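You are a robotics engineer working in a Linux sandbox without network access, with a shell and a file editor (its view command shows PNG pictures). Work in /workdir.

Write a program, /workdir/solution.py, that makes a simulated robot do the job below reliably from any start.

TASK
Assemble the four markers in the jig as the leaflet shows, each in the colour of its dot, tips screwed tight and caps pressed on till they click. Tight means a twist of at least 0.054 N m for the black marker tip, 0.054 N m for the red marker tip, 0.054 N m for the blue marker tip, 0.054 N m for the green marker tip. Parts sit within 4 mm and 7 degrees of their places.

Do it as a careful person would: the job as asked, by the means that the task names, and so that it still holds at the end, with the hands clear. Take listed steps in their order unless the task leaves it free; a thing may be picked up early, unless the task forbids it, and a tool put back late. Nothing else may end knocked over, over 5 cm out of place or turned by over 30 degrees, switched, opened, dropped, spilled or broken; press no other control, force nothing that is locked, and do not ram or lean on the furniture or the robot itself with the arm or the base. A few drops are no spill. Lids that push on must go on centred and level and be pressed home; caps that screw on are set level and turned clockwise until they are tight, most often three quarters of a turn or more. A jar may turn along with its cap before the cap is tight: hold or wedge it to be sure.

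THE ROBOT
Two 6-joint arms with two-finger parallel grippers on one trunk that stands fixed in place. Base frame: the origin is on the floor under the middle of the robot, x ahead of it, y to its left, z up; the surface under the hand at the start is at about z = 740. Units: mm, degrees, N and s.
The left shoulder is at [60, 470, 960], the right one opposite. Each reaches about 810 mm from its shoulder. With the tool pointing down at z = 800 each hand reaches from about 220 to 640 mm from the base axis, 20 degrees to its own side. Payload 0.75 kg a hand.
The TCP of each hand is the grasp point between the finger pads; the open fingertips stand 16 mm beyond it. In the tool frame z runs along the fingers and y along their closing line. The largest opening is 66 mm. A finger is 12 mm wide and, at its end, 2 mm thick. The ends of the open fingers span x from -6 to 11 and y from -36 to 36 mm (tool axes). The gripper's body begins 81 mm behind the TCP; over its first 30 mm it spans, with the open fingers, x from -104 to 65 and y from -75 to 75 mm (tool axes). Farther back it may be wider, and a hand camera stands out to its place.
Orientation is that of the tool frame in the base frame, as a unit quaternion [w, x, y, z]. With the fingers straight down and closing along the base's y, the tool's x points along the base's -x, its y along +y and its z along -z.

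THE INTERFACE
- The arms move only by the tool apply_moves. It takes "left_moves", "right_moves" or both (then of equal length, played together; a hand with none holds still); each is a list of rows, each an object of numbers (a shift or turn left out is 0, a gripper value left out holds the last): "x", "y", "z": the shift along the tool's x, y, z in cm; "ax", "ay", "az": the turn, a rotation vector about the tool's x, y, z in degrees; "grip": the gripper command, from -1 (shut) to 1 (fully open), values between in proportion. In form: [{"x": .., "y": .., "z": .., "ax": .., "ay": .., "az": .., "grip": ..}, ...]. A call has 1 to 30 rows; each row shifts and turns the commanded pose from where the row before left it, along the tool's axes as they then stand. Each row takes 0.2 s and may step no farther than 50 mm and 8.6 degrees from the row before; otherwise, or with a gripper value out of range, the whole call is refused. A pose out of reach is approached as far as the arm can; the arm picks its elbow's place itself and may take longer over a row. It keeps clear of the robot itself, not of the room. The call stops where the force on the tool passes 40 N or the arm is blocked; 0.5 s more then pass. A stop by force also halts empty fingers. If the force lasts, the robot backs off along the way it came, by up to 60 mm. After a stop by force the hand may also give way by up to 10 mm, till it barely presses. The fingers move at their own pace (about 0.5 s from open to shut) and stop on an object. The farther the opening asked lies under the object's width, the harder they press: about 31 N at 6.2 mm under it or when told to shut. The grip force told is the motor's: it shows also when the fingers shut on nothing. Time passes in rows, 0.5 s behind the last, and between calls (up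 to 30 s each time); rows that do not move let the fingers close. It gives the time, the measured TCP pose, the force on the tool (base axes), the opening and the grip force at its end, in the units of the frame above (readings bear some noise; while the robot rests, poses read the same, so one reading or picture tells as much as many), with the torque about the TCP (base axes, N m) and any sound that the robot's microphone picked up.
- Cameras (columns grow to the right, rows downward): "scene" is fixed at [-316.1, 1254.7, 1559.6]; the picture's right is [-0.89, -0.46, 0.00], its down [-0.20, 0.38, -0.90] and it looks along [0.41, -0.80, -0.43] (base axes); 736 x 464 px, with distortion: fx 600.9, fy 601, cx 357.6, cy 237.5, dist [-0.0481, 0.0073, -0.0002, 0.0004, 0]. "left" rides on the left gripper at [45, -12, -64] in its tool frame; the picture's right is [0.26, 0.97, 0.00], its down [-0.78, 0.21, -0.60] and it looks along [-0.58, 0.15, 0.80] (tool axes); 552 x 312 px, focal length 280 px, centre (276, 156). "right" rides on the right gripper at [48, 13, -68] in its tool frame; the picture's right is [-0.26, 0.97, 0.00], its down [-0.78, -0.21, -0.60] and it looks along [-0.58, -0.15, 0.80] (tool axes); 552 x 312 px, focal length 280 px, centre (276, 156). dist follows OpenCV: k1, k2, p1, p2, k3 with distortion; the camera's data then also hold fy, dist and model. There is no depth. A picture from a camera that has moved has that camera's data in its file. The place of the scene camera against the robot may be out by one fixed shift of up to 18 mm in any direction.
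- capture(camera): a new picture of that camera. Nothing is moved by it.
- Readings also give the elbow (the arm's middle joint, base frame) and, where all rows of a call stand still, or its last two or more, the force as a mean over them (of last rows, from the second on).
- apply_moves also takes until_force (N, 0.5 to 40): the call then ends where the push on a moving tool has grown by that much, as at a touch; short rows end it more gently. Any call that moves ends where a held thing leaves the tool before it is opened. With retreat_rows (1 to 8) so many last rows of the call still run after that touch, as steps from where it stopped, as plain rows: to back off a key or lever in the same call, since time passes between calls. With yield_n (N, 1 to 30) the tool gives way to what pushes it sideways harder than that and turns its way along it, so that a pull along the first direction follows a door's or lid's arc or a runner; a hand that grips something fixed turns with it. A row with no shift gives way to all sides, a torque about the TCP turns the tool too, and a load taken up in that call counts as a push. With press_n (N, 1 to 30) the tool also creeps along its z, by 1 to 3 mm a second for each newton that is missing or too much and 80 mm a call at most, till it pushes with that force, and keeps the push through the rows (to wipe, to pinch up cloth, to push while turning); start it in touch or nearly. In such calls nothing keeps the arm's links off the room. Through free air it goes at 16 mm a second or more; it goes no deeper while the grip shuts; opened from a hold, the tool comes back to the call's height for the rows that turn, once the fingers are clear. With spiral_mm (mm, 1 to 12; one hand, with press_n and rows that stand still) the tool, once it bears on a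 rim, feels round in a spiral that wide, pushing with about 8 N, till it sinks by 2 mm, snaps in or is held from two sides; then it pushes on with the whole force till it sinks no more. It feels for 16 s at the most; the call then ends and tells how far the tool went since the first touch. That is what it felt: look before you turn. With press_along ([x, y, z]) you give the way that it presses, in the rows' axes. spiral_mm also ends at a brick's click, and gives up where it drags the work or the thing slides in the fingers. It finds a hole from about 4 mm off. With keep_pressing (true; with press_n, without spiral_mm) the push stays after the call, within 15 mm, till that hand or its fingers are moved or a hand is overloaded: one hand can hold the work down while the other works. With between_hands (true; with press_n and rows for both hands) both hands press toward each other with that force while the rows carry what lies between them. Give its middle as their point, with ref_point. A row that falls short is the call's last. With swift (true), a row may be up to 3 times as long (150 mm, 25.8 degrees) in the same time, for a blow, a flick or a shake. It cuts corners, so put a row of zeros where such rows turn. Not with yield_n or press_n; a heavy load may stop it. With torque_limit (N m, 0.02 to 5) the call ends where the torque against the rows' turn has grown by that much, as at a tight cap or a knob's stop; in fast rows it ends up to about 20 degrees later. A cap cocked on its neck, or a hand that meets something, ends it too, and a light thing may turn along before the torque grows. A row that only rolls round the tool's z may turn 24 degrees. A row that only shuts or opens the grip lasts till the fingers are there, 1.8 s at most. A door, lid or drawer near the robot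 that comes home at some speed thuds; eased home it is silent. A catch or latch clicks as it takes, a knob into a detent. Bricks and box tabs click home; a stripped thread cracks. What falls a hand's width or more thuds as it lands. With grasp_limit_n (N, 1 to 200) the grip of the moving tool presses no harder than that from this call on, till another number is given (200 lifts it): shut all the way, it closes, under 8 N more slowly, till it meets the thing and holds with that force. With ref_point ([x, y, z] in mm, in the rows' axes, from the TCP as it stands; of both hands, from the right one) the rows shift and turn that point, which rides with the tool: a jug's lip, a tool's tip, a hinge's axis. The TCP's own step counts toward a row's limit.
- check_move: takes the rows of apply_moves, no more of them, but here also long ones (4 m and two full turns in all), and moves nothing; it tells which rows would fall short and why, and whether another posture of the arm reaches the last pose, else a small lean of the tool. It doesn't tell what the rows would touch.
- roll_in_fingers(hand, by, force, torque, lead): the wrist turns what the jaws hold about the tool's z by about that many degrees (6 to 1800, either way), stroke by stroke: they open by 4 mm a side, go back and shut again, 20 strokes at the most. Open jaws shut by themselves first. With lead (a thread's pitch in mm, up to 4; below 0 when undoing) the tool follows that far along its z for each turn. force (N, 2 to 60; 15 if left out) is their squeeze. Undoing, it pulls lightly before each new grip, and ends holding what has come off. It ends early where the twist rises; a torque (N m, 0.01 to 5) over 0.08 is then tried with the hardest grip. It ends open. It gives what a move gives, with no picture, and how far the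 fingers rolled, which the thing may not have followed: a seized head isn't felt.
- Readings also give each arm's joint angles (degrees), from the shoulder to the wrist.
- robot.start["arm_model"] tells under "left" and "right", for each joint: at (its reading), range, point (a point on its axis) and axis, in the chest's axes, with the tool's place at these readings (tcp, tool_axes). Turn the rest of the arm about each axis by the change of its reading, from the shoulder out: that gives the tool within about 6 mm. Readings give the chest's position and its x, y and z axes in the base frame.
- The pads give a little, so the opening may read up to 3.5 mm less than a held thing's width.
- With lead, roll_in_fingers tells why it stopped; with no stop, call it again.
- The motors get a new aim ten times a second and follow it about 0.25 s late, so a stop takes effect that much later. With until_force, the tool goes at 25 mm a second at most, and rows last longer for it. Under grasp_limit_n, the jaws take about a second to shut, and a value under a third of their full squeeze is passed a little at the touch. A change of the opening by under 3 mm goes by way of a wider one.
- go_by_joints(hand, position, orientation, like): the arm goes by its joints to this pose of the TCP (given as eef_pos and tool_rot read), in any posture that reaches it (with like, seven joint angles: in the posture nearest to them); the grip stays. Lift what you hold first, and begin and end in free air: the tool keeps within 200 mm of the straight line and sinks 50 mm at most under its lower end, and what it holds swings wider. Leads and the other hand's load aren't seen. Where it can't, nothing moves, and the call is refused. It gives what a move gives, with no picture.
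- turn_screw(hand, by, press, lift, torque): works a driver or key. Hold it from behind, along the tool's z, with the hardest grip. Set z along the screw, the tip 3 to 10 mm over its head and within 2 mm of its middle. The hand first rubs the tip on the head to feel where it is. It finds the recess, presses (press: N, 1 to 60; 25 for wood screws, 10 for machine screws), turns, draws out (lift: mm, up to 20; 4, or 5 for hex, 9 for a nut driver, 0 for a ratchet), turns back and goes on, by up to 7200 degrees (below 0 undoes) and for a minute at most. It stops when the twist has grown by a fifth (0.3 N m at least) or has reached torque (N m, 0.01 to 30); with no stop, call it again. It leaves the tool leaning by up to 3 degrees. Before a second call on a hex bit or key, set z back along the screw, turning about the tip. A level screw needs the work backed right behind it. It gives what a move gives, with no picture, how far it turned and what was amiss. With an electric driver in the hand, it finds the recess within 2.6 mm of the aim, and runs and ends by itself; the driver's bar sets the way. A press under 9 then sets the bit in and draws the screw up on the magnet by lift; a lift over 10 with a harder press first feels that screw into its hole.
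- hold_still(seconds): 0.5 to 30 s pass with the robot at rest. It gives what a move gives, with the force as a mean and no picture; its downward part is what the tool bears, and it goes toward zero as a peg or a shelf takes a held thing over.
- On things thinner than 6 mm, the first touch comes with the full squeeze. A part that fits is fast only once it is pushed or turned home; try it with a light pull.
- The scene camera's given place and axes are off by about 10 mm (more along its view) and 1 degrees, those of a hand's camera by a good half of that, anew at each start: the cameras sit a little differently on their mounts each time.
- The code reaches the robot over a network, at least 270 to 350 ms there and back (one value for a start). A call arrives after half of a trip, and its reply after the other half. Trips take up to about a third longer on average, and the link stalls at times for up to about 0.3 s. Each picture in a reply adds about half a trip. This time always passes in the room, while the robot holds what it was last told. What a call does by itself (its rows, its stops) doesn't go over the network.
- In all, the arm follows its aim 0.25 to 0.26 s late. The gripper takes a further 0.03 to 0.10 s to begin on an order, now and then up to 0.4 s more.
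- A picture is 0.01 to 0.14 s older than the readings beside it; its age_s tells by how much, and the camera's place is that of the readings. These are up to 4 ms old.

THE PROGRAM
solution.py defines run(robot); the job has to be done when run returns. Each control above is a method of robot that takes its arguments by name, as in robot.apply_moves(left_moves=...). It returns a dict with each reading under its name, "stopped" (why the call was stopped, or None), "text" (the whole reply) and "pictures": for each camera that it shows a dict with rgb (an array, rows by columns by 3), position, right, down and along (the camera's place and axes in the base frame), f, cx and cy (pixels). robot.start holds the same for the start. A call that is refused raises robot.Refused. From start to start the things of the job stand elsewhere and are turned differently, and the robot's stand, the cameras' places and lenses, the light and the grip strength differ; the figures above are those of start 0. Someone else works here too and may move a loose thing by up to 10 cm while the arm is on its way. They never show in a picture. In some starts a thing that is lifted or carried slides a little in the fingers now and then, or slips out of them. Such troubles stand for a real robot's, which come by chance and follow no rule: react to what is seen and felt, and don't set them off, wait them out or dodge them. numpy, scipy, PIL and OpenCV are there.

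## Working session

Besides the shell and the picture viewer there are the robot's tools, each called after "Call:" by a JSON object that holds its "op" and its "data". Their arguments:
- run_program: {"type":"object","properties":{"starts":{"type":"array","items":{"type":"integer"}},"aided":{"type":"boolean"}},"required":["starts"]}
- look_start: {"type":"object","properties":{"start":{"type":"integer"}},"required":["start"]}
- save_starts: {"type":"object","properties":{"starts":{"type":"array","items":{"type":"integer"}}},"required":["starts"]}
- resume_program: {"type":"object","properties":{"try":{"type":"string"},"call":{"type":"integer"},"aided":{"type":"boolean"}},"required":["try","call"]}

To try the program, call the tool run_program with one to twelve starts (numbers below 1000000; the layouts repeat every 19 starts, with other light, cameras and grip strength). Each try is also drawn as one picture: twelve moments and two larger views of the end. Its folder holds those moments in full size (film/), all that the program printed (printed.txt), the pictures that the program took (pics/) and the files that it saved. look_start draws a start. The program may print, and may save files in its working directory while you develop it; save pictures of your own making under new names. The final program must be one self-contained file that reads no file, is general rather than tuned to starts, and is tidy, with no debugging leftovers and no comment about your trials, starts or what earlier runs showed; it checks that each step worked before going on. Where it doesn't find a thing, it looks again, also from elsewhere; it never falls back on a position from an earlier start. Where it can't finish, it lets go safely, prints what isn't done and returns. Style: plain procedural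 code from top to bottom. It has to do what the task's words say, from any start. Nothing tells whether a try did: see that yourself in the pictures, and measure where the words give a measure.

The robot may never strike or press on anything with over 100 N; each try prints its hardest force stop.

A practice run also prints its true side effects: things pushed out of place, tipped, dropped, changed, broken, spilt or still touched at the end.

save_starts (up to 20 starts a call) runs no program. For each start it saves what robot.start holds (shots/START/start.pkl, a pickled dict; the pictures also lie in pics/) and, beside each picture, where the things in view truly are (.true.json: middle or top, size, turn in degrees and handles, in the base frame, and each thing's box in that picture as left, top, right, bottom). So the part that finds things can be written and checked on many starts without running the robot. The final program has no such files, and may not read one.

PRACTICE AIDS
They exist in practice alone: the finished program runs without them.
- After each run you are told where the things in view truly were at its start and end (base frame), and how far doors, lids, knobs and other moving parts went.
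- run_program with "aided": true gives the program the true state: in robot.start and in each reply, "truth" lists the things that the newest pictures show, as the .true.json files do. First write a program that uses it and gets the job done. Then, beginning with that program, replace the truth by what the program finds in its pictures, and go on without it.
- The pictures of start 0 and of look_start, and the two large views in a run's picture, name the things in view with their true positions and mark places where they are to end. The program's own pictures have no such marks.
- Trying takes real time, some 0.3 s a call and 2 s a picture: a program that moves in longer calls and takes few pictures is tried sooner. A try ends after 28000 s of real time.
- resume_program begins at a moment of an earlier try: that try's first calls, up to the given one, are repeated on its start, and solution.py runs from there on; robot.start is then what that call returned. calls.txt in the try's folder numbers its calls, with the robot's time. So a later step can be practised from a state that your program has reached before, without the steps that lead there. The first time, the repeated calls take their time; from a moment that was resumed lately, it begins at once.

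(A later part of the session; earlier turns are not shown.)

Call:
{"op": "run_program", "data": {"starts": [1001,1002,1003,1004,1005,1006,1007,1008,1009,1010]}}

```text
start 1001: the program ran to its end; ended at 1336 s after 658 calls; force stops 0; side effects: none; picture: runs/033_start1001/film.png
truly, at the start (base frame, mm): marker jig middle [450.0, -90.0, 761.0], turned -90.0 degrees; black band barrel middle [611.0, 68.0, 779.0], turned -134.0 degrees; black ink core middle [461.0, 262.0, 789.0], turned -82.0 degrees; red band barrel middle [597.0, 168.0, 779.0], turned 163.0 degrees; red ink core middle [475.0, 159.0, 789.0], turned -82.0 degrees; blue band barrel middle [535.0, 15.0, 779.0], turned 58.0 degrees; blue ink core middle [454.0, 313.0, 789.0], turned -82.0 degrees; green band barrel middle [297.0, 260.0, 779.0], turned 6.0 degrees; green ink core middle [468.0, 210.0, 789.0], turned -82.0 degrees; black marker tip middle [569.0, -220.0, 766.0], turned 90.0 degrees; black marker cap middle [301.0, -406.0, 760.0], turned 126.0 degrees; red marker tip middle [552.0, -92.0, 766.0], turned 147.0 degrees; red marker cap middle [376.0, -251.0, 760.0], turned -100.0 degrees; blue marker tip middle [380.0, -538.0, 766.0], turned -45.0 degrees; blue marker cap middle [322.0, -119.0, 760.0], turned 154.0 degrees; green marker tip middle [602.0, -497.0, 766.0], turned 88.0 degrees
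truly, at the end (base frame, mm): marker jig middle [450.0, -90.0, 761.0], turned -90.0 degrees; black band barrel middle [450.0, 22.0, 795.0], turned 52.0 degrees; red band barrel middle [450.0, -52.0, 795.0], turned -17.0 degrees; red ink core middle [450.0, -52.0, 803.0], turned 125.0 degrees; blue band barrel middle [450.0, -128.0, 795.0], turned -119.0 degrees; green band barrel middle [450.0, -203.0, 795.0], turned 150.0 degrees; black marker tip middle [450.0, 22.0, 860.0], turned 127.0 degrees; black marker cap middle [450.0, 22.0, 875.0], turned 83.0 degrees; red marker tip middle [450.0, -53.0, 860.0], turned 162.0 degrees; red marker cap middle [450.0, -53.0, 875.0], turned -110.0 degrees; blue marker tip middle [450.0, -128.0, 860.0], turned 5.0 degrees; blue marker cap middle [450.0, -128.0, 875.0], turned 139.0 degrees; green marker tip middle [450.0, -203.0, 860.0], turned 128.0 degrees; green marker cap middle [450.0, -203.0, 875.0], turned -75.0 degrees; tip rack middle [450.0, -395.0, 749.0], turned -90.0 degrees; barrel rack middle [433.0, 233.0, 749.0], turned -82.0 degrees

start 1002: the program ran to its end; ended at 1391 s after 674 calls; force stops 0; side effects: none; picture: runs/033_start1002/film.png
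truly, at the start (base frame, mm): marker jig middle [450.0, -40.0, 761.0], turned -90.0 degrees; black band barrel middle [323.0, 163.0, 779.0], turned -138.0 degrees; black ink core middle [559.0, 265.0, 789.0], turned -96.0 degrees; red band barrel middle [428.0, 333.0, 779.0], turned -133.0 degrees; red ink core middle [549.0, 161.0, 789.0], turned -96.0 degrees; blue band barrel middle [551.0, -78.0, 779.0], turned 84.0 degrees; blue ink core middle [564.0, 316.0, 789.0], turned -96.0 degrees; green band barrel middle [409.0, 486.0, 779.0], turned -88.0 degrees; green ink core middle [554.0, 213.0, 789.0], turned -96.0 degrees; black marker tip middle [300.0, -231.0, 766.0], turned 127.0 degrees; black marker cap middle [336.0, -149.0, 760.0], turned -25.0 degrees; red marker tip middle [486.0, -546.0, 766.0], turned 24.0 degrees; red marker cap middle [546.0, -171.0, 760.0], turned -30.0 degrees; blue marker tip middle [609.0, -171.0, 766.0], turned -90.0 degrees; blue marker cap middle [559.0, -491.0, 760.0], turned 41.0 degrees; green marker tip middle [557.0, -246.0, 766.0], turned 111.0 degrees
truly, at the end (base frame, mm): marker jig middle [450.0, -40.0, 761.0], turned -90.0 degrees; black band barrel middle [450.0, 72.0, 795.0], turned 63.0 degrees; red band barrel middle [450.0, -2.0, 795.0], turned 11.0 degrees; blue band barrel middle [450.0, -77.0, 795.0], turned -64.0 degrees; green band barrel middle [449.0, -153.0, 795.0], turned -1.0 degrees; black marker tip middle [450.0, 72.0, 860.0], turned -168.0 degrees; black marker cap middle [450.0, 72.0, 875.0], turned -10.0 degrees; red marker tip middle [450.0, -2.0, 860.0], turned 78.0 degrees; red marker cap middle [450.0, -2.0, 875.0], turned -16.0 degrees; blue marker tip middle [450.0, -77.0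, 860.0], turned -45.0 degrees; blue marker cap middle [450.0, -77.0, 875.0], turned 87.0 degrees; green marker tip middle [449.0, -153.0, 860.0], turned 124.0 degrees; green marker cap middle [449.0, -153.0, 875.0], turned -83.0 degrees; tip rack middle [450.0, -345.0, 749.0], turned -90.0 degrees; barrel rack middle [525.0, 242.0, 749.0], turned -96.0 degrees

start 1003: the program ran to its end; ended at 1357 s after 677 calls; force stops 0; side effects: none; picture: runs/033_start1003/film.png
truly, at the start (base frame, mm): marker jig middle [450.0, -40.0, 761.0], turned -90.0 degrees; black band barrel middle [349.0, 214.0, 779.0], turned 85.0 degrees; black ink core middle [466.0, 289.0, 789.0], turned -90.0 degrees; red band barrel middle [603.0, 320.0, 779.0], turned -18.0 degrees; red ink core middle [467.0, 185.0, 789.0], turned -90.0 degrees; blue band barrel middle [550.0, 380.0, 779.0], turned -69.0 degrees; blue ink core middle [466.0, 341.0, 789.0], turned -90.0 degrees; green band barrel middle [279.0, 21.0, 779.0], turned -102.0 degrees; green ink core middle [467.0, 237.0, 789.0], turned -90.0 degrees; black marker tip middle [365.0, -444.0, 766.0], turned 17.0 degrees; black marker cap middle [299.0, -152.0, 760.0], turned 177.0 degrees; red marker tip middle [652.0, -197.0, 766.0], turned 127.0 degrees; red marker cap middle [566.0, -540.0, 760.0], turned 146.0 degrees; blue marker tip middle [557.0, -235.0, 766.0], turned -85.0 degrees; blue marker cap middle [536.0, 18.0, 760.0], turned 131.0 degrees; green marker tip middle [317.0, -371.0, 766.0], turned -168.0 degrees
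truly, at the end (base frame, mm): marker jig middle [450.0, -40.0, 761.0], turned -90.0 degrees; black band barrel middle [450.0, 73.0, 795.0], turned -71.0 degrees; red band barrel middle [450.0, -2.0, 795.0], turned 158.0 degrees; blue band barrel middle [450.0, -78.0, 795.0], turned 84.0 degrees; green band barrel middle [450.0, -153.0, 795.0], turned 56.0 degrees; black marker tip middle [450.0, 73.0, 860.0], turned 100.0 degrees; black marker cap middle [450.0, 73.0, 875.0], turned -152.0 degrees; red marker tip middle [450.0, -2.0, 860.0], turned -176.0 degrees; red marker cap middle [450.0, -2.0, 875.0], turned -169.0 degrees; blue marker tip middle [450.0, -78.0, 860.0], turned -50.0 degrees; blue marker cap middle [450.0, -78.0, 875.0], turned 100.0 degrees; green marker tip middle [450.0, -153.0, 860.0], turned -147.0 degrees; tip rack middle [450.0, -345.0, 749.0], turned -90.0 degrees; barrel rack middle [434.0, 264.0, 749.0], turned -89.0 degrees

start 1004: the program ran to its end; ended at 1262 s after 642 calls; force stops 0; side effects: none; picture: runs/033_start1004/film.png
truly, at the start (base frame, mm): marker jig middle [410.0, -59.0, 761.0], turned -157.0 degrees; black band barrel middle [392.0, 358.0, 779.0], turned -76.0 degrees; black ink core middle [572.0, 207.0, 789.0], turned -94.0 degrees; red band barrel middle [288.0, 202.0, 779.0], turned -32.0 degrees; red ink core middle [564.0, 103.0, 789.0], turned -94.0 degrees; blue band barrel middle [285.0, 142.0, 779.0], turned -156.0 degrees; blue ink core middle [576.0, 259.0, 789.0], turned -94.0 degrees; green band barrel middle [452.0, 347.0, 779.0], turned 12.0 degrees; green ink core middle [568.0, 155.0, 789.0], turned -94.0 degrees; black marker tip middle [309.0, -403.0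, 766.0], turned -94.0 degrees; black marker cap middle [305.0, -243.0, 760.0], turned 42.0 degrees; red marker tip middle [399.0, -537.0, 766.0], turned -142.0 degrees; red marker cap middle [483.0, -231.0, 760.0], turned 31.0 degrees; blue marker tip middle [422.0, -244.0, 766.0], turned 101.0 degrees; blue marker cap middle [387.0, -610.0, 760.0], turned 85.0 degrees; green marker tip middle [547.0, -254.0, 766.0], turned -59.0 degrees
truly, at the end (base frame, mm): marker jig middle [410.0, -59.0, 761.0], turned -157.0 degrees; black band barrel middle [513.0, -14.0, 795.0], turned 109.0 degrees; red band barrel middle [445.0, -44.0, 795.0], turned -126.0 degrees; red ink core middle [445.0, -45.0, 803.0], turned -174.0 degrees; blue band barrel middle [376.0, -74.0, 795.0], turned 91.0 degrees; blue ink core middle [376.0, -75.0, 803.0], turned 123.0 degrees; green band barrel middle [307.0, -104.0, 795.0], turned 167.0 degrees; green ink core middle [306.0, -104.0, 803.0], turned 75.0 degrees; black marker tip middle [513.0, -14.0, 860.0], turned 19.0 degrees; black marker cap middle [513.0, -14.0, 875.0], turned 12.0 degrees; red marker cap middle [445.0, -44.0, 875.0], turned 46.0 degrees; blue marker tip middle [376.0, -74.0, 860.0], turned -162.0 degrees; green marker tip middle [307.0, -104.0, 860.0], turned -9.0 degrees; green marker cap middle [307.0, -104.0, 875.0], turned 142.0 degrees; tip rack middle [450.0, -395.0, 749.0], turned -90.0 degrees

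start 1005: the program ran to its end; ended at 1179 s after 597 calls; force stops 0; side effects: none; picture: runs/033_start1005/film.png
truly, at the start (base frame, mm): marker jig middle [400.0, 10.0, 761.0], turned -90.0 degrees; black band barrel middle [548.0, 133.0, 779.0], turned 132.0 degrees; black ink core middle [510.0, 361.0, 789.0], turned -73.0 degrees; red band barrel middle [584.0, 273.0, 779.0], turned -51.0 degrees; red ink core middle [540.0, 262.0, 789.0], turned -73.0 degrees; blue band barrel middle [490.0, 33.0, 779.0], turned 179.0 degrees; blue ink core middle [494.0, 411.0, 789.0], turned -73.0 degrees; green band barrel middle [340.0, 216.0, 779.0], turned 117.0 degrees; green ink core middle [525.0, 312.0, 789.0], turned -73.0 degrees; black marker tip middle [533.0, -329.0, 766.0], turned -79.0 degrees; black marker cap middle [327.0, -146.0, 760.0], turned 99.0 degrees; red marker tip middle [493.0, -159.0, 766.0], turned -160.0 degrees; red marker cap middle [566.0, -451.0, 760.0], turned 114.0 degrees; blue marker tip middle [500.0, -280.0, 766.0], turned 45.0 degrees; blue marker cap middle [509.0, -66.0, 760.0], turned 123.0 degrees; green marker tip middle [510.0, -18.0, 766.0], turned -150.0 degrees
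truly, at the end (base frame, mm): marker jig middle [400.0, 10.0, 761.0], turned -90.0 degrees; black band barrel middle [400.0, 122.0, 795.0], turned -60.0 degrees; red band barrel middle [400.0, 48.0, 795.0], turned 113.0 degrees; blue band barrel middle [400.0, -28.0, 795.0], turned 2.0 degrees; green band barrel middle [400.0, -103.0, 795.0], turned -81.0 degrees; black marker tip middle [400.0, 122.0, 860.0], turned -15.0 degrees; black marker cap middle [400.0, 122.0, 875.0], turned 98.0 degrees; red marker tip middle [400.0, 48.0, 860.0], turned -127.0 degrees; red marker cap middle [400.0, 48.0, 875.0], turned 172.0 degrees; blue marker tip middle [400.0, -28.0, 860.0], turned 137.0 degrees; blue marker cap middle [400.0, -28.0, 875.0], turned 137.0 degrees; green marker tip middle [400.0, -103.0, 860.0], turned 163.0 degrees; green marker cap middle [400.0, -103.0, 875.0], turned -36.0 degrees; tip rack middle [400.0, -295.0, 749.0], turned -90.0 degrees; barrel rack middle [487.0, 328.0, 749.0], turned -73.0 degrees

start 1006: the program ran to its end; ended at 1341 s after 652 calls; force stops 0; side effects: none; picture: runs/033_start1006/film.png
truly, at the start (base frame, mm): marker jig middle [450.0, -40.0, 761.0], turned -90.0 degrees; black band barrel middle [560.0, 122.0, 779.0], turned 113.0 degrees; black ink core middle [403.0, 299.0, 789.0], turned -105.0 degrees; red band barrel middle [368.0, 153.0, 779.0], turned 27.0 degrees; red ink core middle [375.0, 199.0, 789.0], turned -105.0 degrees; blue band barrel middle [659.0, 364.0, 779.0], turned -28.0 degrees; blue ink core middle [416.0, 349.0, 789.0], turned -105.0 degrees; green band barrel middle [587.0, -32.0, 779.0], turned -153.0 degrees; green ink core middle [389.0, 249.0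, 789.0], turned -105.0 degrees; black marker tip middle [304.0, -232.0, 766.0], turned -136.0 degrees; black marker cap middle [294.0, -306.0, 760.0], turned 100.0 degrees; red marker tip middle [337.0, 12.0, 766.0], turned -160.0 degrees; red marker cap middle [347.0, -465.0, 760.0], turned -69.0 degrees; blue marker tip middle [628.0, -378.0, 766.0], turned -28.0 degrees; blue marker cap middle [677.0, -483.0, 760.0], turned -140.0 degrees; green marker tip middle [673.0, -336.0, 766.0], turned 127.0 degrees
truly, at the end (base frame, mm): marker jig middle [450.0, -40.0, 761.0], turned -90.0 degrees; black band barrel middle [450.0, 72.0, 795.0], turned -38.0 degrees; red band barrel middle [450.0, -3.0, 795.0], turned -65.0 degrees; blue band barrel middle [450.0, -78.0, 795.0], turned 162.0 degrees; green band barrel middle [450.0, -153.0, 795.0], turned 46.0 degrees; black marker tip middle [450.0, 72.0, 860.0], turned -47.0 degrees; black marker cap middle [450.0, 72.0, 875.0], turned 163.0 degrees; red marker tip middle [450.0, -3.0, 860.0], turned -131.0 degrees; red marker cap middle [450.0, -3.0, 875.0], turned 5.0 degrees; blue marker tip middle [450.0, -78.0, 860.0], turned 72.0 degrees; blue marker cap middle [450.0, -78.0, 875.0], turned -93.0 degrees; green marker tip middle [450.0, -153.0, 860.0], turned 160.0 degrees; green marker cap middle [450.0, -153.0, 875.0], turned 36.0 degrees; barrel rack middle [364.0, 283.0, 749.0], turned -105.0 degrees; tip rack middle [450.0, -345.0, 749.0], turned -90.0 degrees

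start 1007: the program ran to its end; ended at 1403 s after 711 calls; force stops 0; side effects: none; picture: runs/033_start1007/film.png
truly, at the start (base frame, mm): marker jig middle [450.0, -90.0, 761.0], turned -90.0 degrees; black band barrel middle [356.0, -70.0, 779.0], turned 86.0 degrees; black ink core middle [484.0, 281.0, 789.0], turned -86.0 degrees; red band barrel middle [382.0, 86.0, 779.0], turned 1.0 degrees; red ink core middle [492.0, 178.0, 789.0], turned -86.0 degrees; blue band barrel middle [279.0, 263.0, 779.0], turned 127.0 degrees; blue ink core middle [480.0, 333.0, 789.0], turned -86.0 degrees; green band barrel middle [264.0, -3.0, 779.0], turned 76.0 degrees; green ink core middle [488.0, 229.0, 789.0], turned -86.0 degrees; black marker tip middle [565.0, -388.0, 766.0], turned 168.0 degrees; black marker cap middle [692.0, -356.0, 760.0], turned 82.0 degrees; red marker tip middle [473.0, -611.0, 766.0], turned -5.0 degrees; red marker cap middle [281.0, -102.0, 760.0], turned 175.0 degrees; blue marker tip middle [358.0, -489.0, 766.0], turned -109.0 degrees; blue marker cap middle [619.0, -388.0, 760.0], turned -121.0 degrees; green marker tip middle [544.0, -294.0, 766.0], turned 41.0 degrees
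truly, at the end (base frame, mm): marker jig middle [450.0, -90.0, 761.0], turned -90.0 degrees; black band barrel middle [450.0, 23.0, 795.0], turned -82.0 degrees; red band barrel middle [450.0, -52.0, 795.0], turned 155.0 degrees; red ink core middle [451.0, -52.0, 803.0], turned 84.0 degrees; blue band barrel middle [450.0, -128.0, 795.0], turned -74.0 degrees; green band barrel middle [450.0, -203.0, 795.0], turned -134.0 degrees; black marker tip middle [450.0, 23.0, 860.0], turned -166.0 degrees; black marker cap middle [450.0, 23.0, 875.0], turned 114.0 degrees; red marker tip middle [450.0, -52.0, 860.0], turned 45.0 degrees; red marker cap middle [450.0, -52.0, 875.0], turned 159.0 degrees; blue marker tip middle [450.0, -128.0, 860.0], turned -54.0 degrees; blue marker cap middle [450.0, -128.0, 875.0], turned -91.0 degrees; green marker tip middle [450.0, -203.0, 860.0], turned 58.0 degrees; green marker cap middle [450.0, -203.0, 875.0], turned 152.0 degrees; tip rack middle [450.0, -395.0, 749.0], turned -90.0 degrees; barrel rack middle [454.0, 255.0, 749.0], turned -86.0 degrees

start 1008: the program ran to its end; ended at 1336 s after 649 calls; force stops 0; side effects: none; picture: runs/033_start1008/film.png
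truly, at the start (base frame, mm): marker jig middle [450.0, 60.0, 761.0], turned -90.0 degrees; black band barrel middle [313.0, 74.0, 779.0], turned -101.0 degrees; black ink core middle [500.0, 403.0, 789.0], turned -92.0 degrees; red band barrel middle [573.0, 210.0, 779.0], turned -141.0 degrees; red ink core middle [496.0, 299.0, 789.0], turned -92.0 degrees; blue band barrel middle [380.0, 567.0, 779.0], turned 114.0 degrees; blue ink core middle [502.0, 455.0, 789.0], turned -92.0 degrees; green band barrel middle [297.0, 364.0, 779.0], turned -132.0 degrees; green ink core middle [498.0, 351.0, 789.0], turned -92.0 degrees; black marker tip middle [570.0, -435.0, 766.0], turned -149.0 degrees; black marker cap middle [362.0, -231.0, 760.0], turned 99.0 degrees; red marker tip middle [374.0, -26.0, 766.0], turned 52.0 degrees; red marker cap middle [501.0, -411.0, 760.0], turned -131.0 degrees; blue marker tip middle [347.0, -123.0, 766.0], turned 39.0 degrees; blue marker cap middle [585.0, -349.0, 760.0], turned -34.0 degrees; green marker tip middle [319.0, 27.0, 766.0], turned 69.0 degrees
truly, at the end (base frame, mm): marker jig middle [450.0, 60.0, 761.0], turned -90.0 degrees; black band barrel middle [450.0, 173.0, 795.0], turned 101.0 degrees; red band barrel middle [450.0, 97.0, 795.0], turned 47.0 degrees; blue band barrel middle [450.0, 22.0, 795.0], turned -120.0 degrees; green band barrel middle [450.0, -52.0, 795.0], turned 61.0 degrees; black marker tip middle [450.0, 173.0, 860.0], turned -50.0 degrees; black marker cap middle [450.0, 173.0, 875.0], turned 145.0 degrees; red marker tip middle [450.0, 97.0, 860.0], turned -48.0 degrees; red marker cap middle [450.0, 97.0, 875.0], turned -57.0 degrees; blue marker tip middle [450.0, 22.0,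 860.0], turned 42.0 degrees; blue marker cap middle [450.0, 22.0, 875.0], turned 0.0 degrees; green marker tip middle [450.0, -52.0, 860.0], turned 71.0 degrees; green marker cap middle [450.0, -52.0, 875.0], turned -116.0 degrees; barrel rack middle [463.0, 380.0, 749.0], turned -91.0 degrees; tip rack middle [450.0, -245.0, 749.0], turned -90.0 degrees

start 1009: the program ran to its end; ended at 1276 s after 641 calls; force stops 0; side effects: none; picture: runs/033_start1009/film.png
truly, at the start (base frame, mm): marker jig middle [443.0, 121.0, 761.0], turned 12.0 degrees; black band barrel middle [644.0, 319.0, 779.0], turned -119.0 degrees; black ink core middle [450.0, 359.0, 789.0], turned -88.0 degrees; red band barrel middle [655.0, 179.0, 779.0], turned -6.0 degrees; red ink core middle [453.0, 256.0, 789.0], turned -88.0 degrees; blue band barrel middle [649.0, 479.0, 779.0], turned 54.0 degrees; blue ink core middle [448.0, 411.0, 789.0], turned -88.0 degrees; green band barrel middle [544.0, 322.0, 779.0], turned -136.0 degrees; green ink core middle [452.0, 308.0, 789.0], turned -88.0 degrees; black marker tip middle [587.0, -421.0, 766.0], turned 28.0 degrees; black marker cap middle [607.0, -30.0, 760.0], turned -56.0 degrees; red marker tip middle [713.0, -304.0, 766.0], turned -172.0 degrees; red marker cap middle [344.0, -125.0, 760.0], turned 161.0 degrees; blue marker tip middle [332.0, -288.0, 766.0], turned -146.0 degrees; blue marker cap middle [469.0, 12.0, 760.0], turned -36.0 degrees; green marker tip middle [625.0, -243.0, 766.0], turned -151.0 degrees
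truly, at the end (base frame, mm): marker jig middle [443.0, 121.0, 761.0], turned 12.0 degrees; black band barrel middle [333.0, 98.0, 795.0], turned 25.0 degrees; red band barrel middle [407.0, 113.0, 795.0], turned 176.0 degrees; blue band barrel middle [480.0, 129.0, 795.0], turned -160.0 degrees; green band barrel middle [553.0, 145.0, 795.0], turned 43.0 degrees; black marker tip middle [333.0, 98.0, 860.0], turned 95.0 degrees; black marker cap middle [333.0, 98.0, 875.0], turned -42.0 degrees; red marker tip middle [407.0, 113.0, 860.0], turned -109.0 degrees; red marker cap middle [407.0, 113.0, 875.0], turned 177.0 degrees; blue marker tip middle [480.0, 129.0, 860.0], turned -105.0 degrees; blue marker cap middle [480.0, 129.0, 875.0], turned -52.0 degrees; green marker tip middle [553.0, 145.0, 860.0], turned -61.0 degrees; green marker cap middle [553.0, 145.0, 875.0], turned -141.0 degrees; barrel rack middle [417.0, 333.0, 749.0], turned -88.0 degrees; tip rack middle [500.0, -245.0, 749.0], turned -90.0 degrees

start 1010: the program ran to its end; ended at 1348 s after 679 calls; force stops 0; side effects: none; picture: runs/033_start1010/film.png
truly, at the start (base frame, mm): marker jig middle [450.0, 10.0, 761.0], turned -90.0 degrees; black band barrel middle [591.0, 342.0, 779.0], turned 47.0 degrees; black ink core middle [433.0, 349.0, 789.0], turned -94.0 degrees; red band barrel middle [476.0, 374.0, 779.0], turned -110.0 degrees; red ink core middle [427.0, 245.0, 789.0], turned -94.0 degrees; blue band barrel middle [348.0, 178.0, 779.0], turned 29.0 degrees; blue ink core middle [436.0, 401.0, 789.0], turned -94.0 degrees; green band barrel middle [581.0, 281.0, 779.0], turned -43.0 degrees; green ink core middle [430.0, 297.0,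 789.0], turned -94.0 degrees; black marker tip middle [551.0, -379.0, 766.0], turned 30.0 degrees; black marker cap middle [536.0, 37.0, 760.0], turned 141.0 degrees; red marker tip middle [283.0, -275.0, 766.0], turned 48.0 degrees; red marker cap middle [509.0, -425.0, 760.0], turned -19.0 degrees; blue marker tip middle [300.0, -326.0, 766.0], turned 117.0 degrees; blue marker cap middle [286.0, -216.0, 760.0], turned -20.0 degrees; green marker tip middle [350.0, -170.0, 766.0], turned 40.0 degrees
truly, at the end (base frame, mm): marker jig middle [450.0, 10.0, 761.0], turned -90.0 degrees; black band barrel middle [450.0, 122.0, 795.0], turned 90.0 degrees; red band barrel middle [451.0, 48.0, 795.0], turned 34.0 degrees; blue band barrel middle [450.0, -28.0, 795.0], turned -118.0 degrees; green band barrel middle [450.0, -103.0, 795.0], turned 105.0 degrees; black marker tip middle [450.0, 122.0, 860.0], turned 43.0 degrees; black marker cap middle [450.0, 122.0, 875.0], turned 121.0 degrees; red marker tip middle [451.0, 48.0, 860.0], turned -143.0 degrees; red marker cap middle [451.0, 48.0, 875.0], turned 85.0 degrees; blue marker tip middle [450.0, -28.0, 860.0], turned 134.0 degrees; blue marker cap middle [450.0, -28.0, 875.0], turned -33.0 degrees; green marker tip middle [450.0, -103.0, 860.0], turned 40.0 degrees; green marker cap middle [450.0, -103.0, 875.0], turned 60.0 degrees; barrel rack middle [399.0, 326.0, 749.0], turned -94.0 degrees; tip rack middle [450.0, -295.0, 749.0], turned -90.0 degrees
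```

```bash
cd /workdir; ls runs/033_start1003 runs/033_start1003/film; ls runs/033_start1003/pics | tail -4; cat runs/033_*/printed.txt | head; head -5 runs/033_start1003/calls.txt | cut -c1-200; grep -il "thud\|left the tool\|crack" runs/033_*/calls.txt; rm -f dev/m.png; cat > dev/endv.py <<'E'
import sys,glob
from PIL import Image,ImageDraw
rows=[]
for r in sys.argv[1:]:
    d=glob.glob(f'/workdir/runs/*_start{r}')[-1]
    f=sorted(glob.glob(d+'/film/*'))[-1];a=Image.open(f).convert('RGB')
    b=Image.open(sorted(glob.glob(d+'/pics/*.png'))[-1]).convert('RGB')
    im=Image.new('RGB',(a.width+b.width,a.height));im.paste(a,(0,0));im.paste(b,(a.width,0));ImageDraw.Draw(im).text((a.width+5,b.height+5),r+' '+f[-30:],fill='yellow');rows.append(im)
M=Image.new('RGB',(max(r.width for r in rows),sum(r.height for r in rows)));y=0
for r in rows: M.paste(r,(0,y));y+=r.height
M.save('/workdir/dev/m.png')
E
python3 dev/endv.py 1003 1004
```

```text
runs/033_start1003:
calls.txt
film
film.png
pics
printed.txt
solution.py

runs/033_start1003/film:
00_0s.png
01_45s.png
02_111s.png
03_160s.png
04_230s.png
05_324s.png
06_454s.png
07_627s.png
08_868s.png
09_1019s.png
10_1191s.png
11_1357s.png
722_right.json
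722_right.png
732_right.json
732_right.png
1 2.9 s apply_moves
2 3.9 s apply_moves
3 8.0 s apply_moves
4 8.3 s capture
5 12.1 s apply_moves
```

View /workdir/dev/m.png

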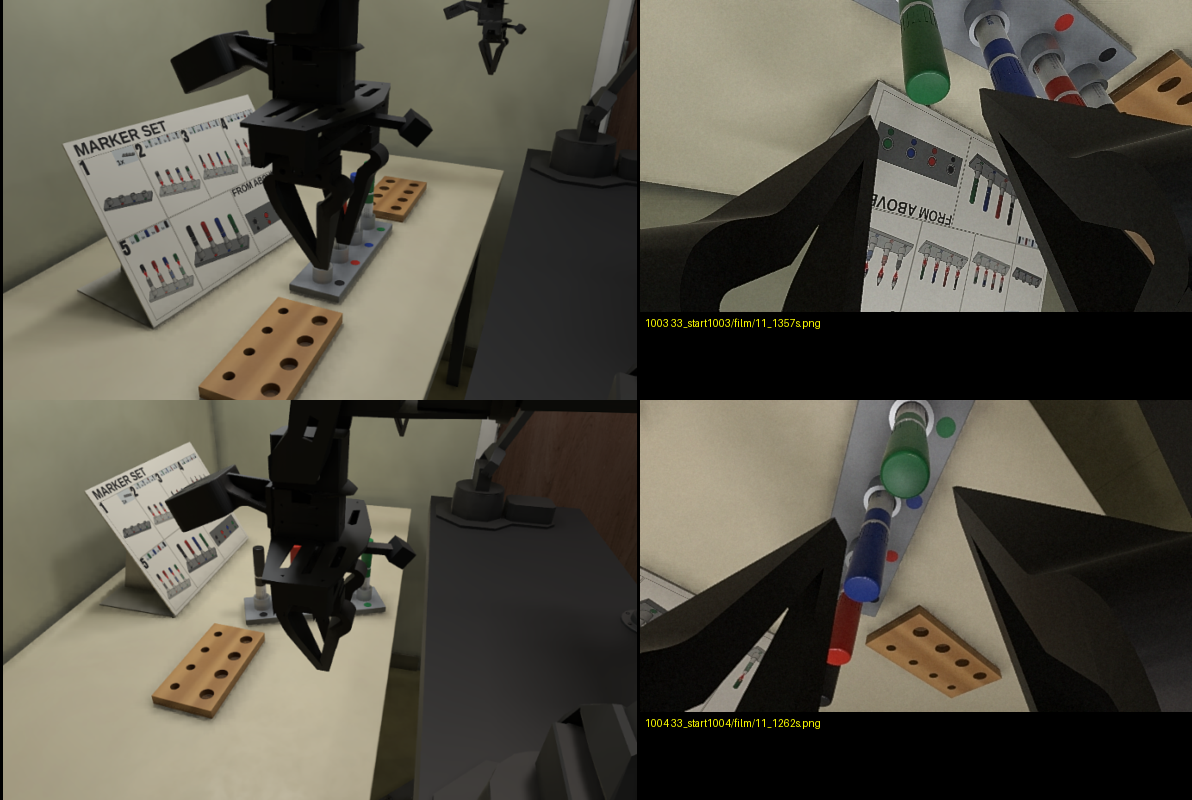

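Call:
{"op": "run_program", "data": {"starts": [1011,1012,1013,1014,1015,1016,1017,1018,1019,1036]}}

```text
start 1011: the program ran to its end; ended at 1581 s after 768 calls; force stops 0; side effects: none; picture: runs/034_start1011/film.png
truly, at the start (base frame, mm): marker jig middle [507.0, 83.0, 761.0], turned 111.0 degrees; black band barrel middle [619.0, 359.0, 779.0], turned -19.0 degrees; black ink core middle [506.0, 418.0, 789.0], turned -90.0 degrees; red band barrel middle [593.0, 434.0, 779.0], turned -86.0 degrees; red ink core middle [506.0, 314.0, 789.0], turned -90.0 degrees; blue band barrel middle [345.0, 341.0, 779.0], turned -32.0 degrees; blue ink core middle [506.0, 470.0, 789.0], turned -90.0 degrees; green band barrel middle [651.0, 433.0, 779.0], turned 38.0 degrees; green ink core middle [506.0, 366.0, 789.0], turned -90.0 degrees; black marker tip middle [644.0, -333.0, 766.0], turned 87.0 degrees; black marker cap middle [639.0, -30.0, 760.0], turned -53.0 degrees; red marker tip middle [657.0, -386.0, 766.0], turned -86.0 degrees; red marker cap middle [662.0, -170.0, 760.0], turned -55.0 degrees; blue marker tip middle [358.0, -50.0, 766.0], turned -130.0 degrees; blue marker cap middle [327.0, -222.0, 760.0], turned -177.0 degrees; green marker tip middle [348.0, 64.0, 766.0], turned 64.0 degrees
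truly, at the end (base frame, mm): marker jig middle [507.0, 83.0, 761.0], turned 111.0 degrees; red band barrel middle [520.0, 48.0, 795.0], turned 59.0 degrees; blue band barrel middle [493.0, 118.0, 795.0], turned 140.0 degrees; green band barrel middle [466.0, 188.0, 795.0], turned -168.0 degrees; black marker cap middle [547.0, -22.0, 875.0], turned 37.0 degrees; red marker cap middle [520.0, 48.0, 875.0], turned -30.0 degrees; blue marker tip middle [493.0, 118.0, 860.0], turned -106.0 degrees; blue marker cap middle [493.0, 118.0, 875.0], turned -148.0 degrees; green marker tip middle [466.0, 188.0, 860.0], turned 97.0 degrees; green marker cap middle [466.0, 188.0, 875.0], turned -92.0 degrees; barrel rack middle [474.0, 392.0, 749.0], turned -90.0 degrees; tip rack middle [500.0, -245.0, 749.0], turned -90.0 degrees

start 1012: the program ran to its end; ended at 1607 s after 776 calls; force stops 0; side effects: none; picture: runs/034_start1012/film.png
truly, at the start (base frame, mm): marker jig middle [500.0, 10.0, 761.0], turned -90.0 degrees; black band barrel middle [571.0, 270.0, 779.0], turned -170.0 degrees; black ink core middle [409.0, 260.0, 789.0], turned -93.0 degrees; red band barrel middle [556.0, 496.0, 779.0], turned 16.0 degrees; red ink core middle [403.0, 156.0, 789.0], turned -93.0 degrees; blue band barrel middle [588.0, 378.0, 779.0], turned -158.0 degrees; blue ink core middle [412.0, 312.0, 789.0], turned -93.0 degrees; green band barrel middle [556.0, 451.0, 779.0], turned 79.0 degrees; green ink core middle [406.0, 208.0, 789.0], turned -93.0 degrees; black marker tip middle [683.0, -333.0, 766.0], turned -72.0 degrees; black marker cap middle [380.0, -183.0, 760.0], turned 20.0 degrees; red marker tip middle [401.0, -234.0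, 766.0], turned -146.0 degrees; red marker cap middle [378.0, -111.0, 760.0], turned 126.0 degrees; blue marker tip middle [645.0, -417.0, 766.0], turned -82.0 degrees; blue marker cap middle [618.0, -101.0, 760.0], turned -36.0 degrees; green marker tip middle [416.0, 18.0, 766.0], turned -63.0 degrees
truly, at the end (base frame, mm): marker jig middle [500.0, 10.0, 761.0], turned -90.0 degrees; black band barrel middle [500.0, 122.0, 795.0], turned 10.0 degrees; red band barrel middle [500.0, 48.0, 795.0], turned -172.0 degrees; blue band barrel middle [500.0, -27.0, 795.0], turned 9.0 degrees; green band barrel middle [500.0, -103.0, 795.0], turned -155.0 degrees; black marker tip middle [500.0, 122.0, 860.0], turned 19.0 degrees; black marker cap middle [500.0, 122.0, 875.0], turned 57.0 degrees; red marker tip middle [500.0, 48.0, 860.0], turned -47.0 degrees; red marker cap middle [500.0, 48.0, 875.0], turned 143.0 degrees; blue marker tip middle [500.0, -27.0, 860.0], turned -22.0 degrees; blue marker cap middle [500.0, -27.0, 875.0], turned -24.0 degrees; green marker tip middle [500.0, -103.0, 860.0], turned -56.0 degrees; green marker cap middle [500.0, -103.0, 875.0], turned 1.0 degrees; barrel rack middle [375.0, 239.0, 749.0], turned -92.0 degrees; tip rack middle [500.0, -295.0, 749.0], turned -90.0 degrees

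start 1013: the program ran to its end; ended at 1433 s after 709 calls; force stops 0; side effects: none; picture: runs/034_start1013/film.png
truly, at the start (base frame, mm): marker jig middle [450.0, -40.0, 761.0], turned -90.0 degrees; black band barrel middle [434.0, 383.0, 779.0], turned -56.0 degrees; black ink core middle [566.0, 299.0, 789.0], turned -92.0 degrees; red band barrel middle [411.0, 164.0, 779.0], turned -76.0 degrees; red ink core middle [562.0, 195.0, 789.0], turned -92.0 degrees; blue band barrel middle [333.0, 262.0, 779.0], turned 22.0 degrees; blue ink core middle [568.0, 351.0, 789.0], turned -92.0 degrees; green band barrel middle [562.0, -67.0, 779.0], turned 75.0 degrees; green ink core middle [564.0, 247.0, 789.0], turned -92.0 degrees; black marker tip middle [545.0, -248.0, 766.0], turned -172.0 degrees; black marker cap middle [709.0, -297.0, 760.0], turned -91.0 degrees; red marker tip middle [337.0, -536.0, 766.0], turned -21.0 degrees; red marker cap middle [348.0, -236.0, 760.0], turned -94.0 degrees; blue marker tip middle [309.0, -373.0, 766.0], turned -73.0 degrees; blue marker cap middle [542.0, -14.0, 760.0], turned 11.0 degrees; green marker tip middle [324.0, -67.0, 766.0], turned -116.0 degrees
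truly, at the end (base frame, mm): marker jig middle [450.0, -40.0, 761.0], turned -90.0 degrees; black band barrel middle [450.0, 73.0, 795.0], turned 108.0 degrees; red band barrel middle [450.0, -2.0, 795.0], turned 132.0 degrees; blue band barrel middle [450.0, -78.0, 795.0], turned 146.0 degrees; green band barrel middle [450.0, -153.0, 795.0], turned 148.0 degrees; black marker tip middle [450.0, 73.0, 860.0], turned -109.0 degrees; black marker cap middle [450.0, 73.0, 875.0], turned -45.0 degrees; red marker tip middle [450.0, -2.0, 860.0], turned 36.0 degrees; red marker cap middle [450.0, -2.0, 875.0], turned -80.0 degrees; blue marker tip middle [450.0, -78.0, 860.0], turned -51.0 degrees; blue marker cap middle [450.0, -78.0, 875.0], turned -50.0 degrees; green marker tip middle [450.0, -153.0, 860.0], turned 121.0 degrees; green marker cap middle [450.0, -153.0, 875.0], turned -113.0 degrees; tip rack middle [450.0, -345.0, 749.0], turned -90.0 degrees; barrel rack middle [534.0, 275.0, 749.0], turned -92.0 degrees

start 1014: the program ran to its end; ended at 1503 s after 780 calls; force stops 0; side effects: none; picture: runs/034_start1014/film.png
truly, at the start (base frame, mm): marker jig middle [429.0, 33.0, 761.0], turned -87.0 degrees; black band barrel middle [609.0, 32.0, 779.0], turned -104.0 degrees; black ink core middle [621.0, 374.0, 789.0], turned -92.0 degrees; red band barrel middle [458.0, 361.0, 779.0], turned 37.0 degrees; red ink core middle [617.0, 270.0, 789.0], turned -92.0 degrees; blue band barrel middle [399.0, 386.0, 779.0], turned -52.0 degrees; blue ink core middle [623.0, 426.0, 789.0], turned -92.0 degrees; green band barrel middle [491.0, 284.0, 779.0], turned 91.0 degrees; green ink core middle [619.0, 322.0,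 789.0], turned -92.0 degrees; black marker tip middle [600.0, -72.0, 766.0], turned 78.0 degrees; black marker cap middle [393.0, -359.0, 760.0], turned 132.0 degrees; red marker tip middle [599.0, -207.0, 766.0], turned 124.0 degrees; red marker cap middle [646.0, -152.0, 760.0], turned 111.0 degrees; blue marker tip middle [347.0, -308.0, 766.0], turned 86.0 degrees; blue marker cap middle [620.0, -363.0, 760.0], turned 42.0 degrees; green marker tip middle [667.0, -404.0, 766.0], turned -171.0 degrees
truly, at the end (base frame, mm): marker jig middle [429.0, 33.0, 761.0], turned -87.0 degrees; black band barrel middle [422.0, 146.0, 795.0], turned -33.0 degrees; red band barrel middle [427.0, 71.0, 795.0], turned -163.0 degrees; blue band barrel middle [431.0, -4.0, 795.0], turned 112.0 degrees; black marker tip middle [422.0, 146.0, 860.0], turned 13.0 degrees; black marker cap middle [422.0, 146.0, 875.0], turned -169.0 degrees; red marker tip middle [427.0, 71.0, 860.0], turned -177.0 degrees; red marker cap middle [427.0, 71.0, 875.0], turned 139.0 degrees; blue marker tip middle [431.0, -4.0, 860.0], turned 125.0 degrees; blue marker cap middle [431.0, -4.0, 875.0], turned 71.0 degrees; tip rack middle [500.0, -295.0, 749.0], turned -90.0 degrees; barrel rack middle [587.0, 350.0, 749.0], turned -91.0 degrees

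start 1015: the program ran to its end; ended at 1362 s after 668 calls; force stops 0; side effects: none; picture: runs/034_start1015/film.png
truly, at the start (base frame, mm): marker jig middle [450.0, -40.0, 761.0], turned -90.0 degrees; black band barrel middle [599.0, 211.0, 779.0], turned 121.0 degrees; black ink core middle [426.0, 266.0, 789.0], turned -110.0 degrees; red band barrel middle [520.0, 174.0, 779.0], turned -118.0 degrees; red ink core middle [391.0, 169.0, 789.0], turned -110.0 degrees; blue band barrel middle [609.0, 383.0, 779.0], turned 176.0 degrees; blue ink core middle [444.0, 315.0, 789.0], turned -110.0 degrees; green band barrel middle [554.0, 300.0, 779.0], turned 149.0 degrees; green ink core middle [408.0, 217.0, 789.0], turned -110.0 degrees; black marker tip middle [342.0, -92.0, 766.0], turned 139.0 degrees; black marker cap middle [343.0, -142.0, 760.0], turned -66.0 degrees; red marker tip middle [559.0, -474.0, 766.0], turned 75.0 degrees; red marker cap middle [296.0, -426.0, 760.0], turned -103.0 degrees; blue marker tip middle [324.0, -49.0, 766.0], turned 13.0 degrees; blue marker cap middle [331.0, -247.0, 760.0], turned 106.0 degrees; green marker tip middle [581.0, -14.0, 766.0], turned 28.0 degrees
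truly, at the end (base frame, mm): marker jig middle [450.0, -40.0, 761.0], turned -90.0 degrees; black band barrel middle [450.0, 72.0, 795.0], turned -35.0 degrees; red band barrel middle [450.0, -3.0, 795.0], turned 91.0 degrees; blue band barrel middle [450.0, -78.0, 795.0], turned -35.0 degrees; green band barrel middle [450.0, -153.0, 795.0], turned -57.0 degrees; black marker tip middle [450.0, 72.0, 860.0], turned -166.0 degrees; black marker cap middle [450.0, 72.0, 875.0], turned -53.0 degrees; red marker tip middle [450.0, -3.0, 860.0], turned 166.0 degrees; red marker cap middle [450.0, -3.0, 875.0], turned -29.0 degrees; blue marker tip middle [450.0, -78.0, 860.0], turned 12.0 degrees; blue marker cap middle [450.0, -78.0, 875.0], turned 106.0 degrees; green marker tip middle [450.0, -153.0, 860.0], turned 33.0 degrees; green marker cap middle [450.0, -153.0, 875.0], turned 146.0 degrees; tip rack middle [450.0, -345.0, 749.0], turned -90.0 degrees; barrel rack middle [388.0, 253.0, 749.0], turned -110.0 degrees

start 1016: the program ran to its end; ended at 1655 s after 802 calls; force stops 0; side effects: none; picture: runs/034_start1016/film.png
truly, at the start (base frame, mm): marker jig middle [500.0, 60.0, 761.0], turned -90.0 degrees; black band barrel middle [396.0, 88.0, 779.0], turned -44.0 degrees; black ink core middle [497.0, 373.0, 789.0], turned -94.0 degrees; red band barrel middle [670.0, 268.0, 779.0], turned 75.0 degrees; red ink core middle [491.0, 269.0, 789.0], turned -94.0 degrees; blue band barrel middle [583.0, 328.0, 779.0], turned 55.0 degrees; blue ink core middle [501.0, 425.0, 789.0], turned -94.0 degrees; green band barrel middle [429.0, 561.0, 779.0], turned -13.0 degrees; green ink core middle [494.0, 321.0, 789.0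], turned -94.0 degrees; black marker tip middle [357.0, -392.0, 766.0], turned 31.0 degrees; black marker cap middle [614.0, -223.0, 760.0], turned 134.0 degrees; red marker tip middle [617.0, -310.0, 766.0], turned -153.0 degrees; red marker cap middle [348.0, -72.0, 760.0], turned -147.0 degrees; blue marker tip middle [702.0, -365.0, 766.0], turned 149.0 degrees; blue marker cap middle [642.0, 74.0, 760.0], turned 6.0 degrees; green marker tip middle [368.0, -135.0, 766.0], turned 85.0 degrees
truly, at the end (base frame, mm): marker jig middle [500.0, 60.0, 761.0], turned -90.0 degrees; black band barrel middle [500.0, 173.0, 795.0], turned -173.0 degrees; red band barrel middle [501.0, 97.0, 795.0], turned -119.0 degrees; blue band barrel middle [500.0, 22.0, 795.0], turned -71.0 degrees; green band barrel middle [500.0, -53.0, 795.0], turned 123.0 degrees; black marker tip middle [500.0, 173.0, 860.0], turned 142.0 degrees; black marker cap middle [500.0, 173.0, 875.0], turned -166.0 degrees; red marker tip middle [501.0, 97.0, 860.0], turned -75.0 degrees; red marker cap middle [501.0, 97.0, 875.0], turned -131.0 degrees; blue marker tip middle [500.0, 22.0, 860.0], turned -86.0 degrees; blue marker cap middle [500.0, 22.0, 875.0], turned 4.0 degrees; green marker tip middle [500.0, -53.0, 860.0], turned 132.0 degrees; green marker cap middle [500.0, -53.0, 875.0], turned -31.0 degrees; barrel rack middle [465.0, 349.0, 749.0], turned -94.0 degrees; tip rack middle [500.0, -245.0, 749.0], turned -90.0 degrees

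start 1017: the program ran to its end; ended at 1595 s after 780 calls; force stops 0; side effects: none; picture: runs/034_start1017/film.png
truly, at the start (base frame, mm): marker jig middle [522.0, -34.0, 761.0], turned 10.0 degrees; black band barrel middle [311.0, 173.0, 779.0], turned -13.0 degrees; black ink core middle [498.0, 245.0, 789.0], turned -90.0 degrees; red band barrel middle [666.0, 257.0, 779.0], turned 154.0 degrees; red ink core middle [498.0, 141.0, 789.0], turned -90.0 degrees; blue band barrel middle [573.0, 252.0, 779.0], turned 35.0 degrees; blue ink core middle [497.0, 297.0, 789.0], turned -90.0 degrees; green band barrel middle [372.0, 101.0, 779.0], turned -158.0 degrees; green ink core middle [498.0, 193.0, 789.0], turned -90.0 degrees; black marker tip middle [325.0, -412.0, 766.0], turned 164.0 degrees; black marker cap middle [374.0, -315.0, 760.0], turned 28.0 degrees; red marker tip middle [627.0, -304.0, 766.0], turned 104.0 degrees; red marker cap middle [467.0, -235.0, 760.0], turned -163.0 degrees; blue marker tip middle [538.0, -533.0, 766.0], turned -166.0 degrees; blue marker cap middle [544.0, -139.0, 760.0], turned 1.0 degrees; green marker tip middle [530.0, -225.0, 766.0], turned -77.0 degrees
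truly, at the end (base frame, mm): marker jig middle [522.0, -34.0, 761.0], turned 10.0 degrees; black band barrel middle [411.0, -53.0, 795.0], turned -141.0 degrees; black ink core middle [410.0, -53.0, 803.0], turned 127.0 degrees; red band barrel middle [485.0, -41.0, 795.0], turned -27.0 degrees; red ink core middle [485.0, -41.0, 803.0], turned 120.0 degrees; blue band barrel middle [559.0, -28.0, 795.0], turned -116.0 degrees; blue ink core middle [559.0, -27.0, 803.0], turned 60.0 degrees; green band barrel middle [633.0, -15.0, 795.0], turned 39.0 degrees; green ink core middle [632.0, -15.0, 803.0], turned 32.0 degrees; black marker tip middle [411.0, -53.0, 860.0], turned -102.0 degrees; black marker cap middle [411.0, -53.0, 875.0], turned 43.0 degrees; red marker tip middle [485.0, -41.0, 860.0], turned 163.0 degrees; red marker cap middle [485.0, -41.0, 875.0], turned -148.0 degrees; blue marker tip middle [559.0, -28.0, 860.0], turned -167.0 degrees; blue marker cap middle [559.0, -28.0, 875.0], turned 16.0 degrees; green marker tip middle [633.0, -15.0, 860.0], turned -90.0 degrees

start 1018: the program ran to its end; ended at 1773 s after 856 calls; force stops 0; side effects: none; picture: runs/034_start1018/film.png
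truly, at the start (base frame, mm): marker jig middle [542.0, -33.0, 761.0], turned -100.0 degrees; black band barrel middle [398.0, -40.0, 779.0], turned 139.0 degrees; black ink core middle [516.0, 280.0, 789.0], turned -91.0 degrees; red band barrel middle [395.0, 400.0, 779.0], turned -91.0 degrees; red ink core middle [514.0, 176.0, 789.0], turned -91.0 degrees; blue band barrel middle [440.0, 100.0, 779.0], turned -112.0 degrees; blue ink core middle [516.0, 332.0, 789.0], turned -91.0 degrees; green band barrel middle [633.0, 240.0, 779.0], turned -144.0 degrees; green ink core middle [515.0, 228.0, 789.0], turned -91.0 degrees; black marker tip middle [383.0, -447.0, 766.0], turned -144.0 degrees; black marker cap middle [651.0, -203.0, 760.0], turned 40.0 degrees; red marker tip middle [659.0, -370.0, 766.0], turned 52.0 degrees; red marker cap middle [361.0, -131.0, 760.0], turned -48.0 degrees; blue marker tip middle [596.0, -299.0, 766.0], turned 138.0 degrees; blue marker cap middle [510.0, -512.0, 760.0], turned 85.0 degrees; green marker tip middle [512.0, -221.0, 766.0], turned 48.0 degrees
truly, at the end (base frame, mm): marker jig middle [542.0, -33.0, 761.0], turned -100.0 degrees; black band barrel middle [561.0, 78.0, 795.0], turned 75.0 degrees; red band barrel middle [548.0, 4.0, 795.0], turned 165.0 degrees; blue band barrel middle [535.0, -70.0, 795.0], turned 44.0 degrees; green band barrel middle [522.0, -144.0, 795.0], turned 2.0 degrees; black marker tip middle [561.0, 78.0, 860.0], turned 36.0 degrees; black marker cap middle [561.0, 78.0, 875.0], turned 86.0 degrees; red marker tip middle [548.0, 4.0, 860.0], turned 159.0 degrees; red marker cap middle [548.0, 4.0, 875.0], turned -32.0 degrees; blue marker tip middle [536.0, -70.0, 860.0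], turned 176.0 degrees; blue marker cap middle [536.0, -70.0, 875.0], turned 129.0 degrees; green marker tip middle [522.0, -144.0, 860.0], turned 32.0 degrees; green marker cap middle [522.0, -144.0, 875.0], turned 135.0 degrees; tip rack middle [500.0, -345.0, 749.0], turned -90.0 degrees; barrel rack middle [484.0, 254.0, 749.0], turned -91.0 degrees

start 1019: the program ran to its end; ended at 1434 s after 716 calls; force stops 0; side effects: none; picture: runs/034_start1019/film.png
truly, at the start (base frame, mm): marker jig middle [450.0, -40.0, 761.0], turned -90.0 degrees; black band barrel middle [538.0, 420.0, 779.0], turned -152.0 degrees; black ink core middle [497.0, 265.0, 789.0], turned -91.0 degrees; red band barrel middle [341.0, 127.0, 779.0], turned -88.0 degrees; red ink core middle [496.0, 161.0, 789.0], turned -91.0 degrees; blue band barrel middle [620.0, 112.0, 779.0], turned 58.0 degrees; blue ink core middle [497.0, 317.0, 789.0], turned -91.0 degrees; green band barrel middle [274.0, 243.0, 779.0], turned -170.0 degrees; green ink core middle [496.0, 213.0, 789.0], turned -91.0 degrees; black marker tip middle [680.0, -399.0, 766.0], turned -38.0 degrees; black marker cap middle [578.0, -178.0, 760.0], turned 128.0 degrees; red marker tip middle [557.0, -25.0, 766.0], turned 86.0 degrees; red marker cap middle [352.0, -299.0, 760.0], turned 148.0 degrees; blue marker tip middle [694.0, -277.0, 766.0], turned 119.0 degrees; blue marker cap middle [286.0, -383.0, 760.0], turned -1.0 degrees; green marker tip middle [347.0, 63.0, 766.0], turned 121.0 degrees
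truly, at the end (base frame, mm): marker jig middle [450.0, -40.0, 761.0], turned -90.0 degrees; black band barrel middle [450.0, 72.0, 795.0], turned 49.0 degrees; red band barrel middle [450.0, -3.0, 795.0], turned 110.0 degrees; blue band barrel middle [450.0, -77.0, 795.0], turned -110.0 degrees; green band barrel middle [450.0, -152.0, 795.0], turned -10.0 degrees; black marker tip middle [450.0, 72.0, 860.0], turned 132.0 degrees; black marker cap middle [450.0, 72.0, 875.0], turned -175.0 degrees; red marker tip middle [450.0, -3.0, 860.0], turned 136.0 degrees; red marker cap middle [450.0, -3.0, 875.0], turned 148.0 degrees; blue marker tip middle [450.0, -77.0, 860.0], turned 161.0 degrees; blue marker cap middle [450.0, -77.0, 875.0], turned 29.0 degrees; green marker tip middle [450.0, -152.0, 860.0], turned 125.0 degrees; green marker cap middle [450.0, -152.0, 875.0], turned 120.0 degrees; tip rack middle [450.0, -345.0, 749.0], turned -90.0 degrees; barrel rack middle [465.0, 240.0, 749.0], turned -90.0 degrees

start 1036: the program ran to its end; ended at 1650 s after 811 calls; force stops 0; side effects: none; picture: runs/034_start1036/film.png
truly, at the start (base frame, mm): marker jig middle [522.0, -34.0, 761.0], turned 10.0 degrees; black band barrel middle [311.0, 173.0, 779.0], turned -13.0 degrees; black ink core middle [498.0, 245.0, 789.0], turned -90.0 degrees; red band barrel middle [666.0, 257.0, 779.0], turned 154.0 degrees; red ink core middle [498.0, 141.0, 789.0], turned -90.0 degrees; blue band barrel middle [573.0, 252.0, 779.0], turned 35.0 degrees; blue ink core middle [497.0, 297.0, 789.0], turned -90.0 degrees; green band barrel middle [372.0, 101.0, 779.0], turned -158.0 degrees; green ink core middle [498.0, 193.0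, 789.0], turned -90.0 degrees; black marker tip middle [325.0, -412.0, 766.0], turned 164.0 degrees; black marker cap middle [374.0, -315.0, 760.0], turned 28.0 degrees; red marker tip middle [627.0, -304.0, 766.0], turned 104.0 degrees; red marker cap middle [467.0, -235.0, 760.0], turned -163.0 degrees; blue marker tip middle [538.0, -533.0, 766.0], turned -166.0 degrees; blue marker cap middle [544.0, -139.0, 760.0], turned 1.0 degrees; green marker tip middle [530.0, -225.0, 766.0], turned -77.0 degrees
truly, at the end (base frame, mm): marker jig middle [522.0, -34.0, 761.0], turned 10.0 degrees; black band barrel middle [411.0, -53.0, 795.0], turned -149.0 degrees; black ink core middle [410.0, -53.0, 803.0], turned 130.0 degrees; red band barrel middle [485.0, -41.0, 795.0], turned 33.0 degrees; red ink core middle [484.0, -40.0, 803.0], turned 174.0 degrees; blue band barrel middle [559.0, -28.0, 795.0], turned -70.0 degrees; blue ink core middle [559.0, -27.0, 803.0], turned 109.0 degrees; green band barrel middle [633.0, -15.0, 795.0], turned 22.0 degrees; green ink core middle [633.0, -15.0, 803.0], turned 18.0 degrees; black marker tip middle [411.0, -53.0, 860.0], turned -105.0 degrees; black marker cap middle [411.0, -53.0, 875.0], turned 43.0 degrees; red marker tip middle [485.0, -41.0, 860.0], turned -141.0 degrees; red marker cap middle [485.0, -41.0, 875.0], turned -149.0 degrees; blue marker tip middle [559.0, -28.0, 860.0], turned 17.0 degrees; blue marker cap middle [559.0, -28.0, 875.0], turned 16.0 degrees; green marker tip middle [633.0, -15.0, 860.0], turned -110.0 degrees
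```

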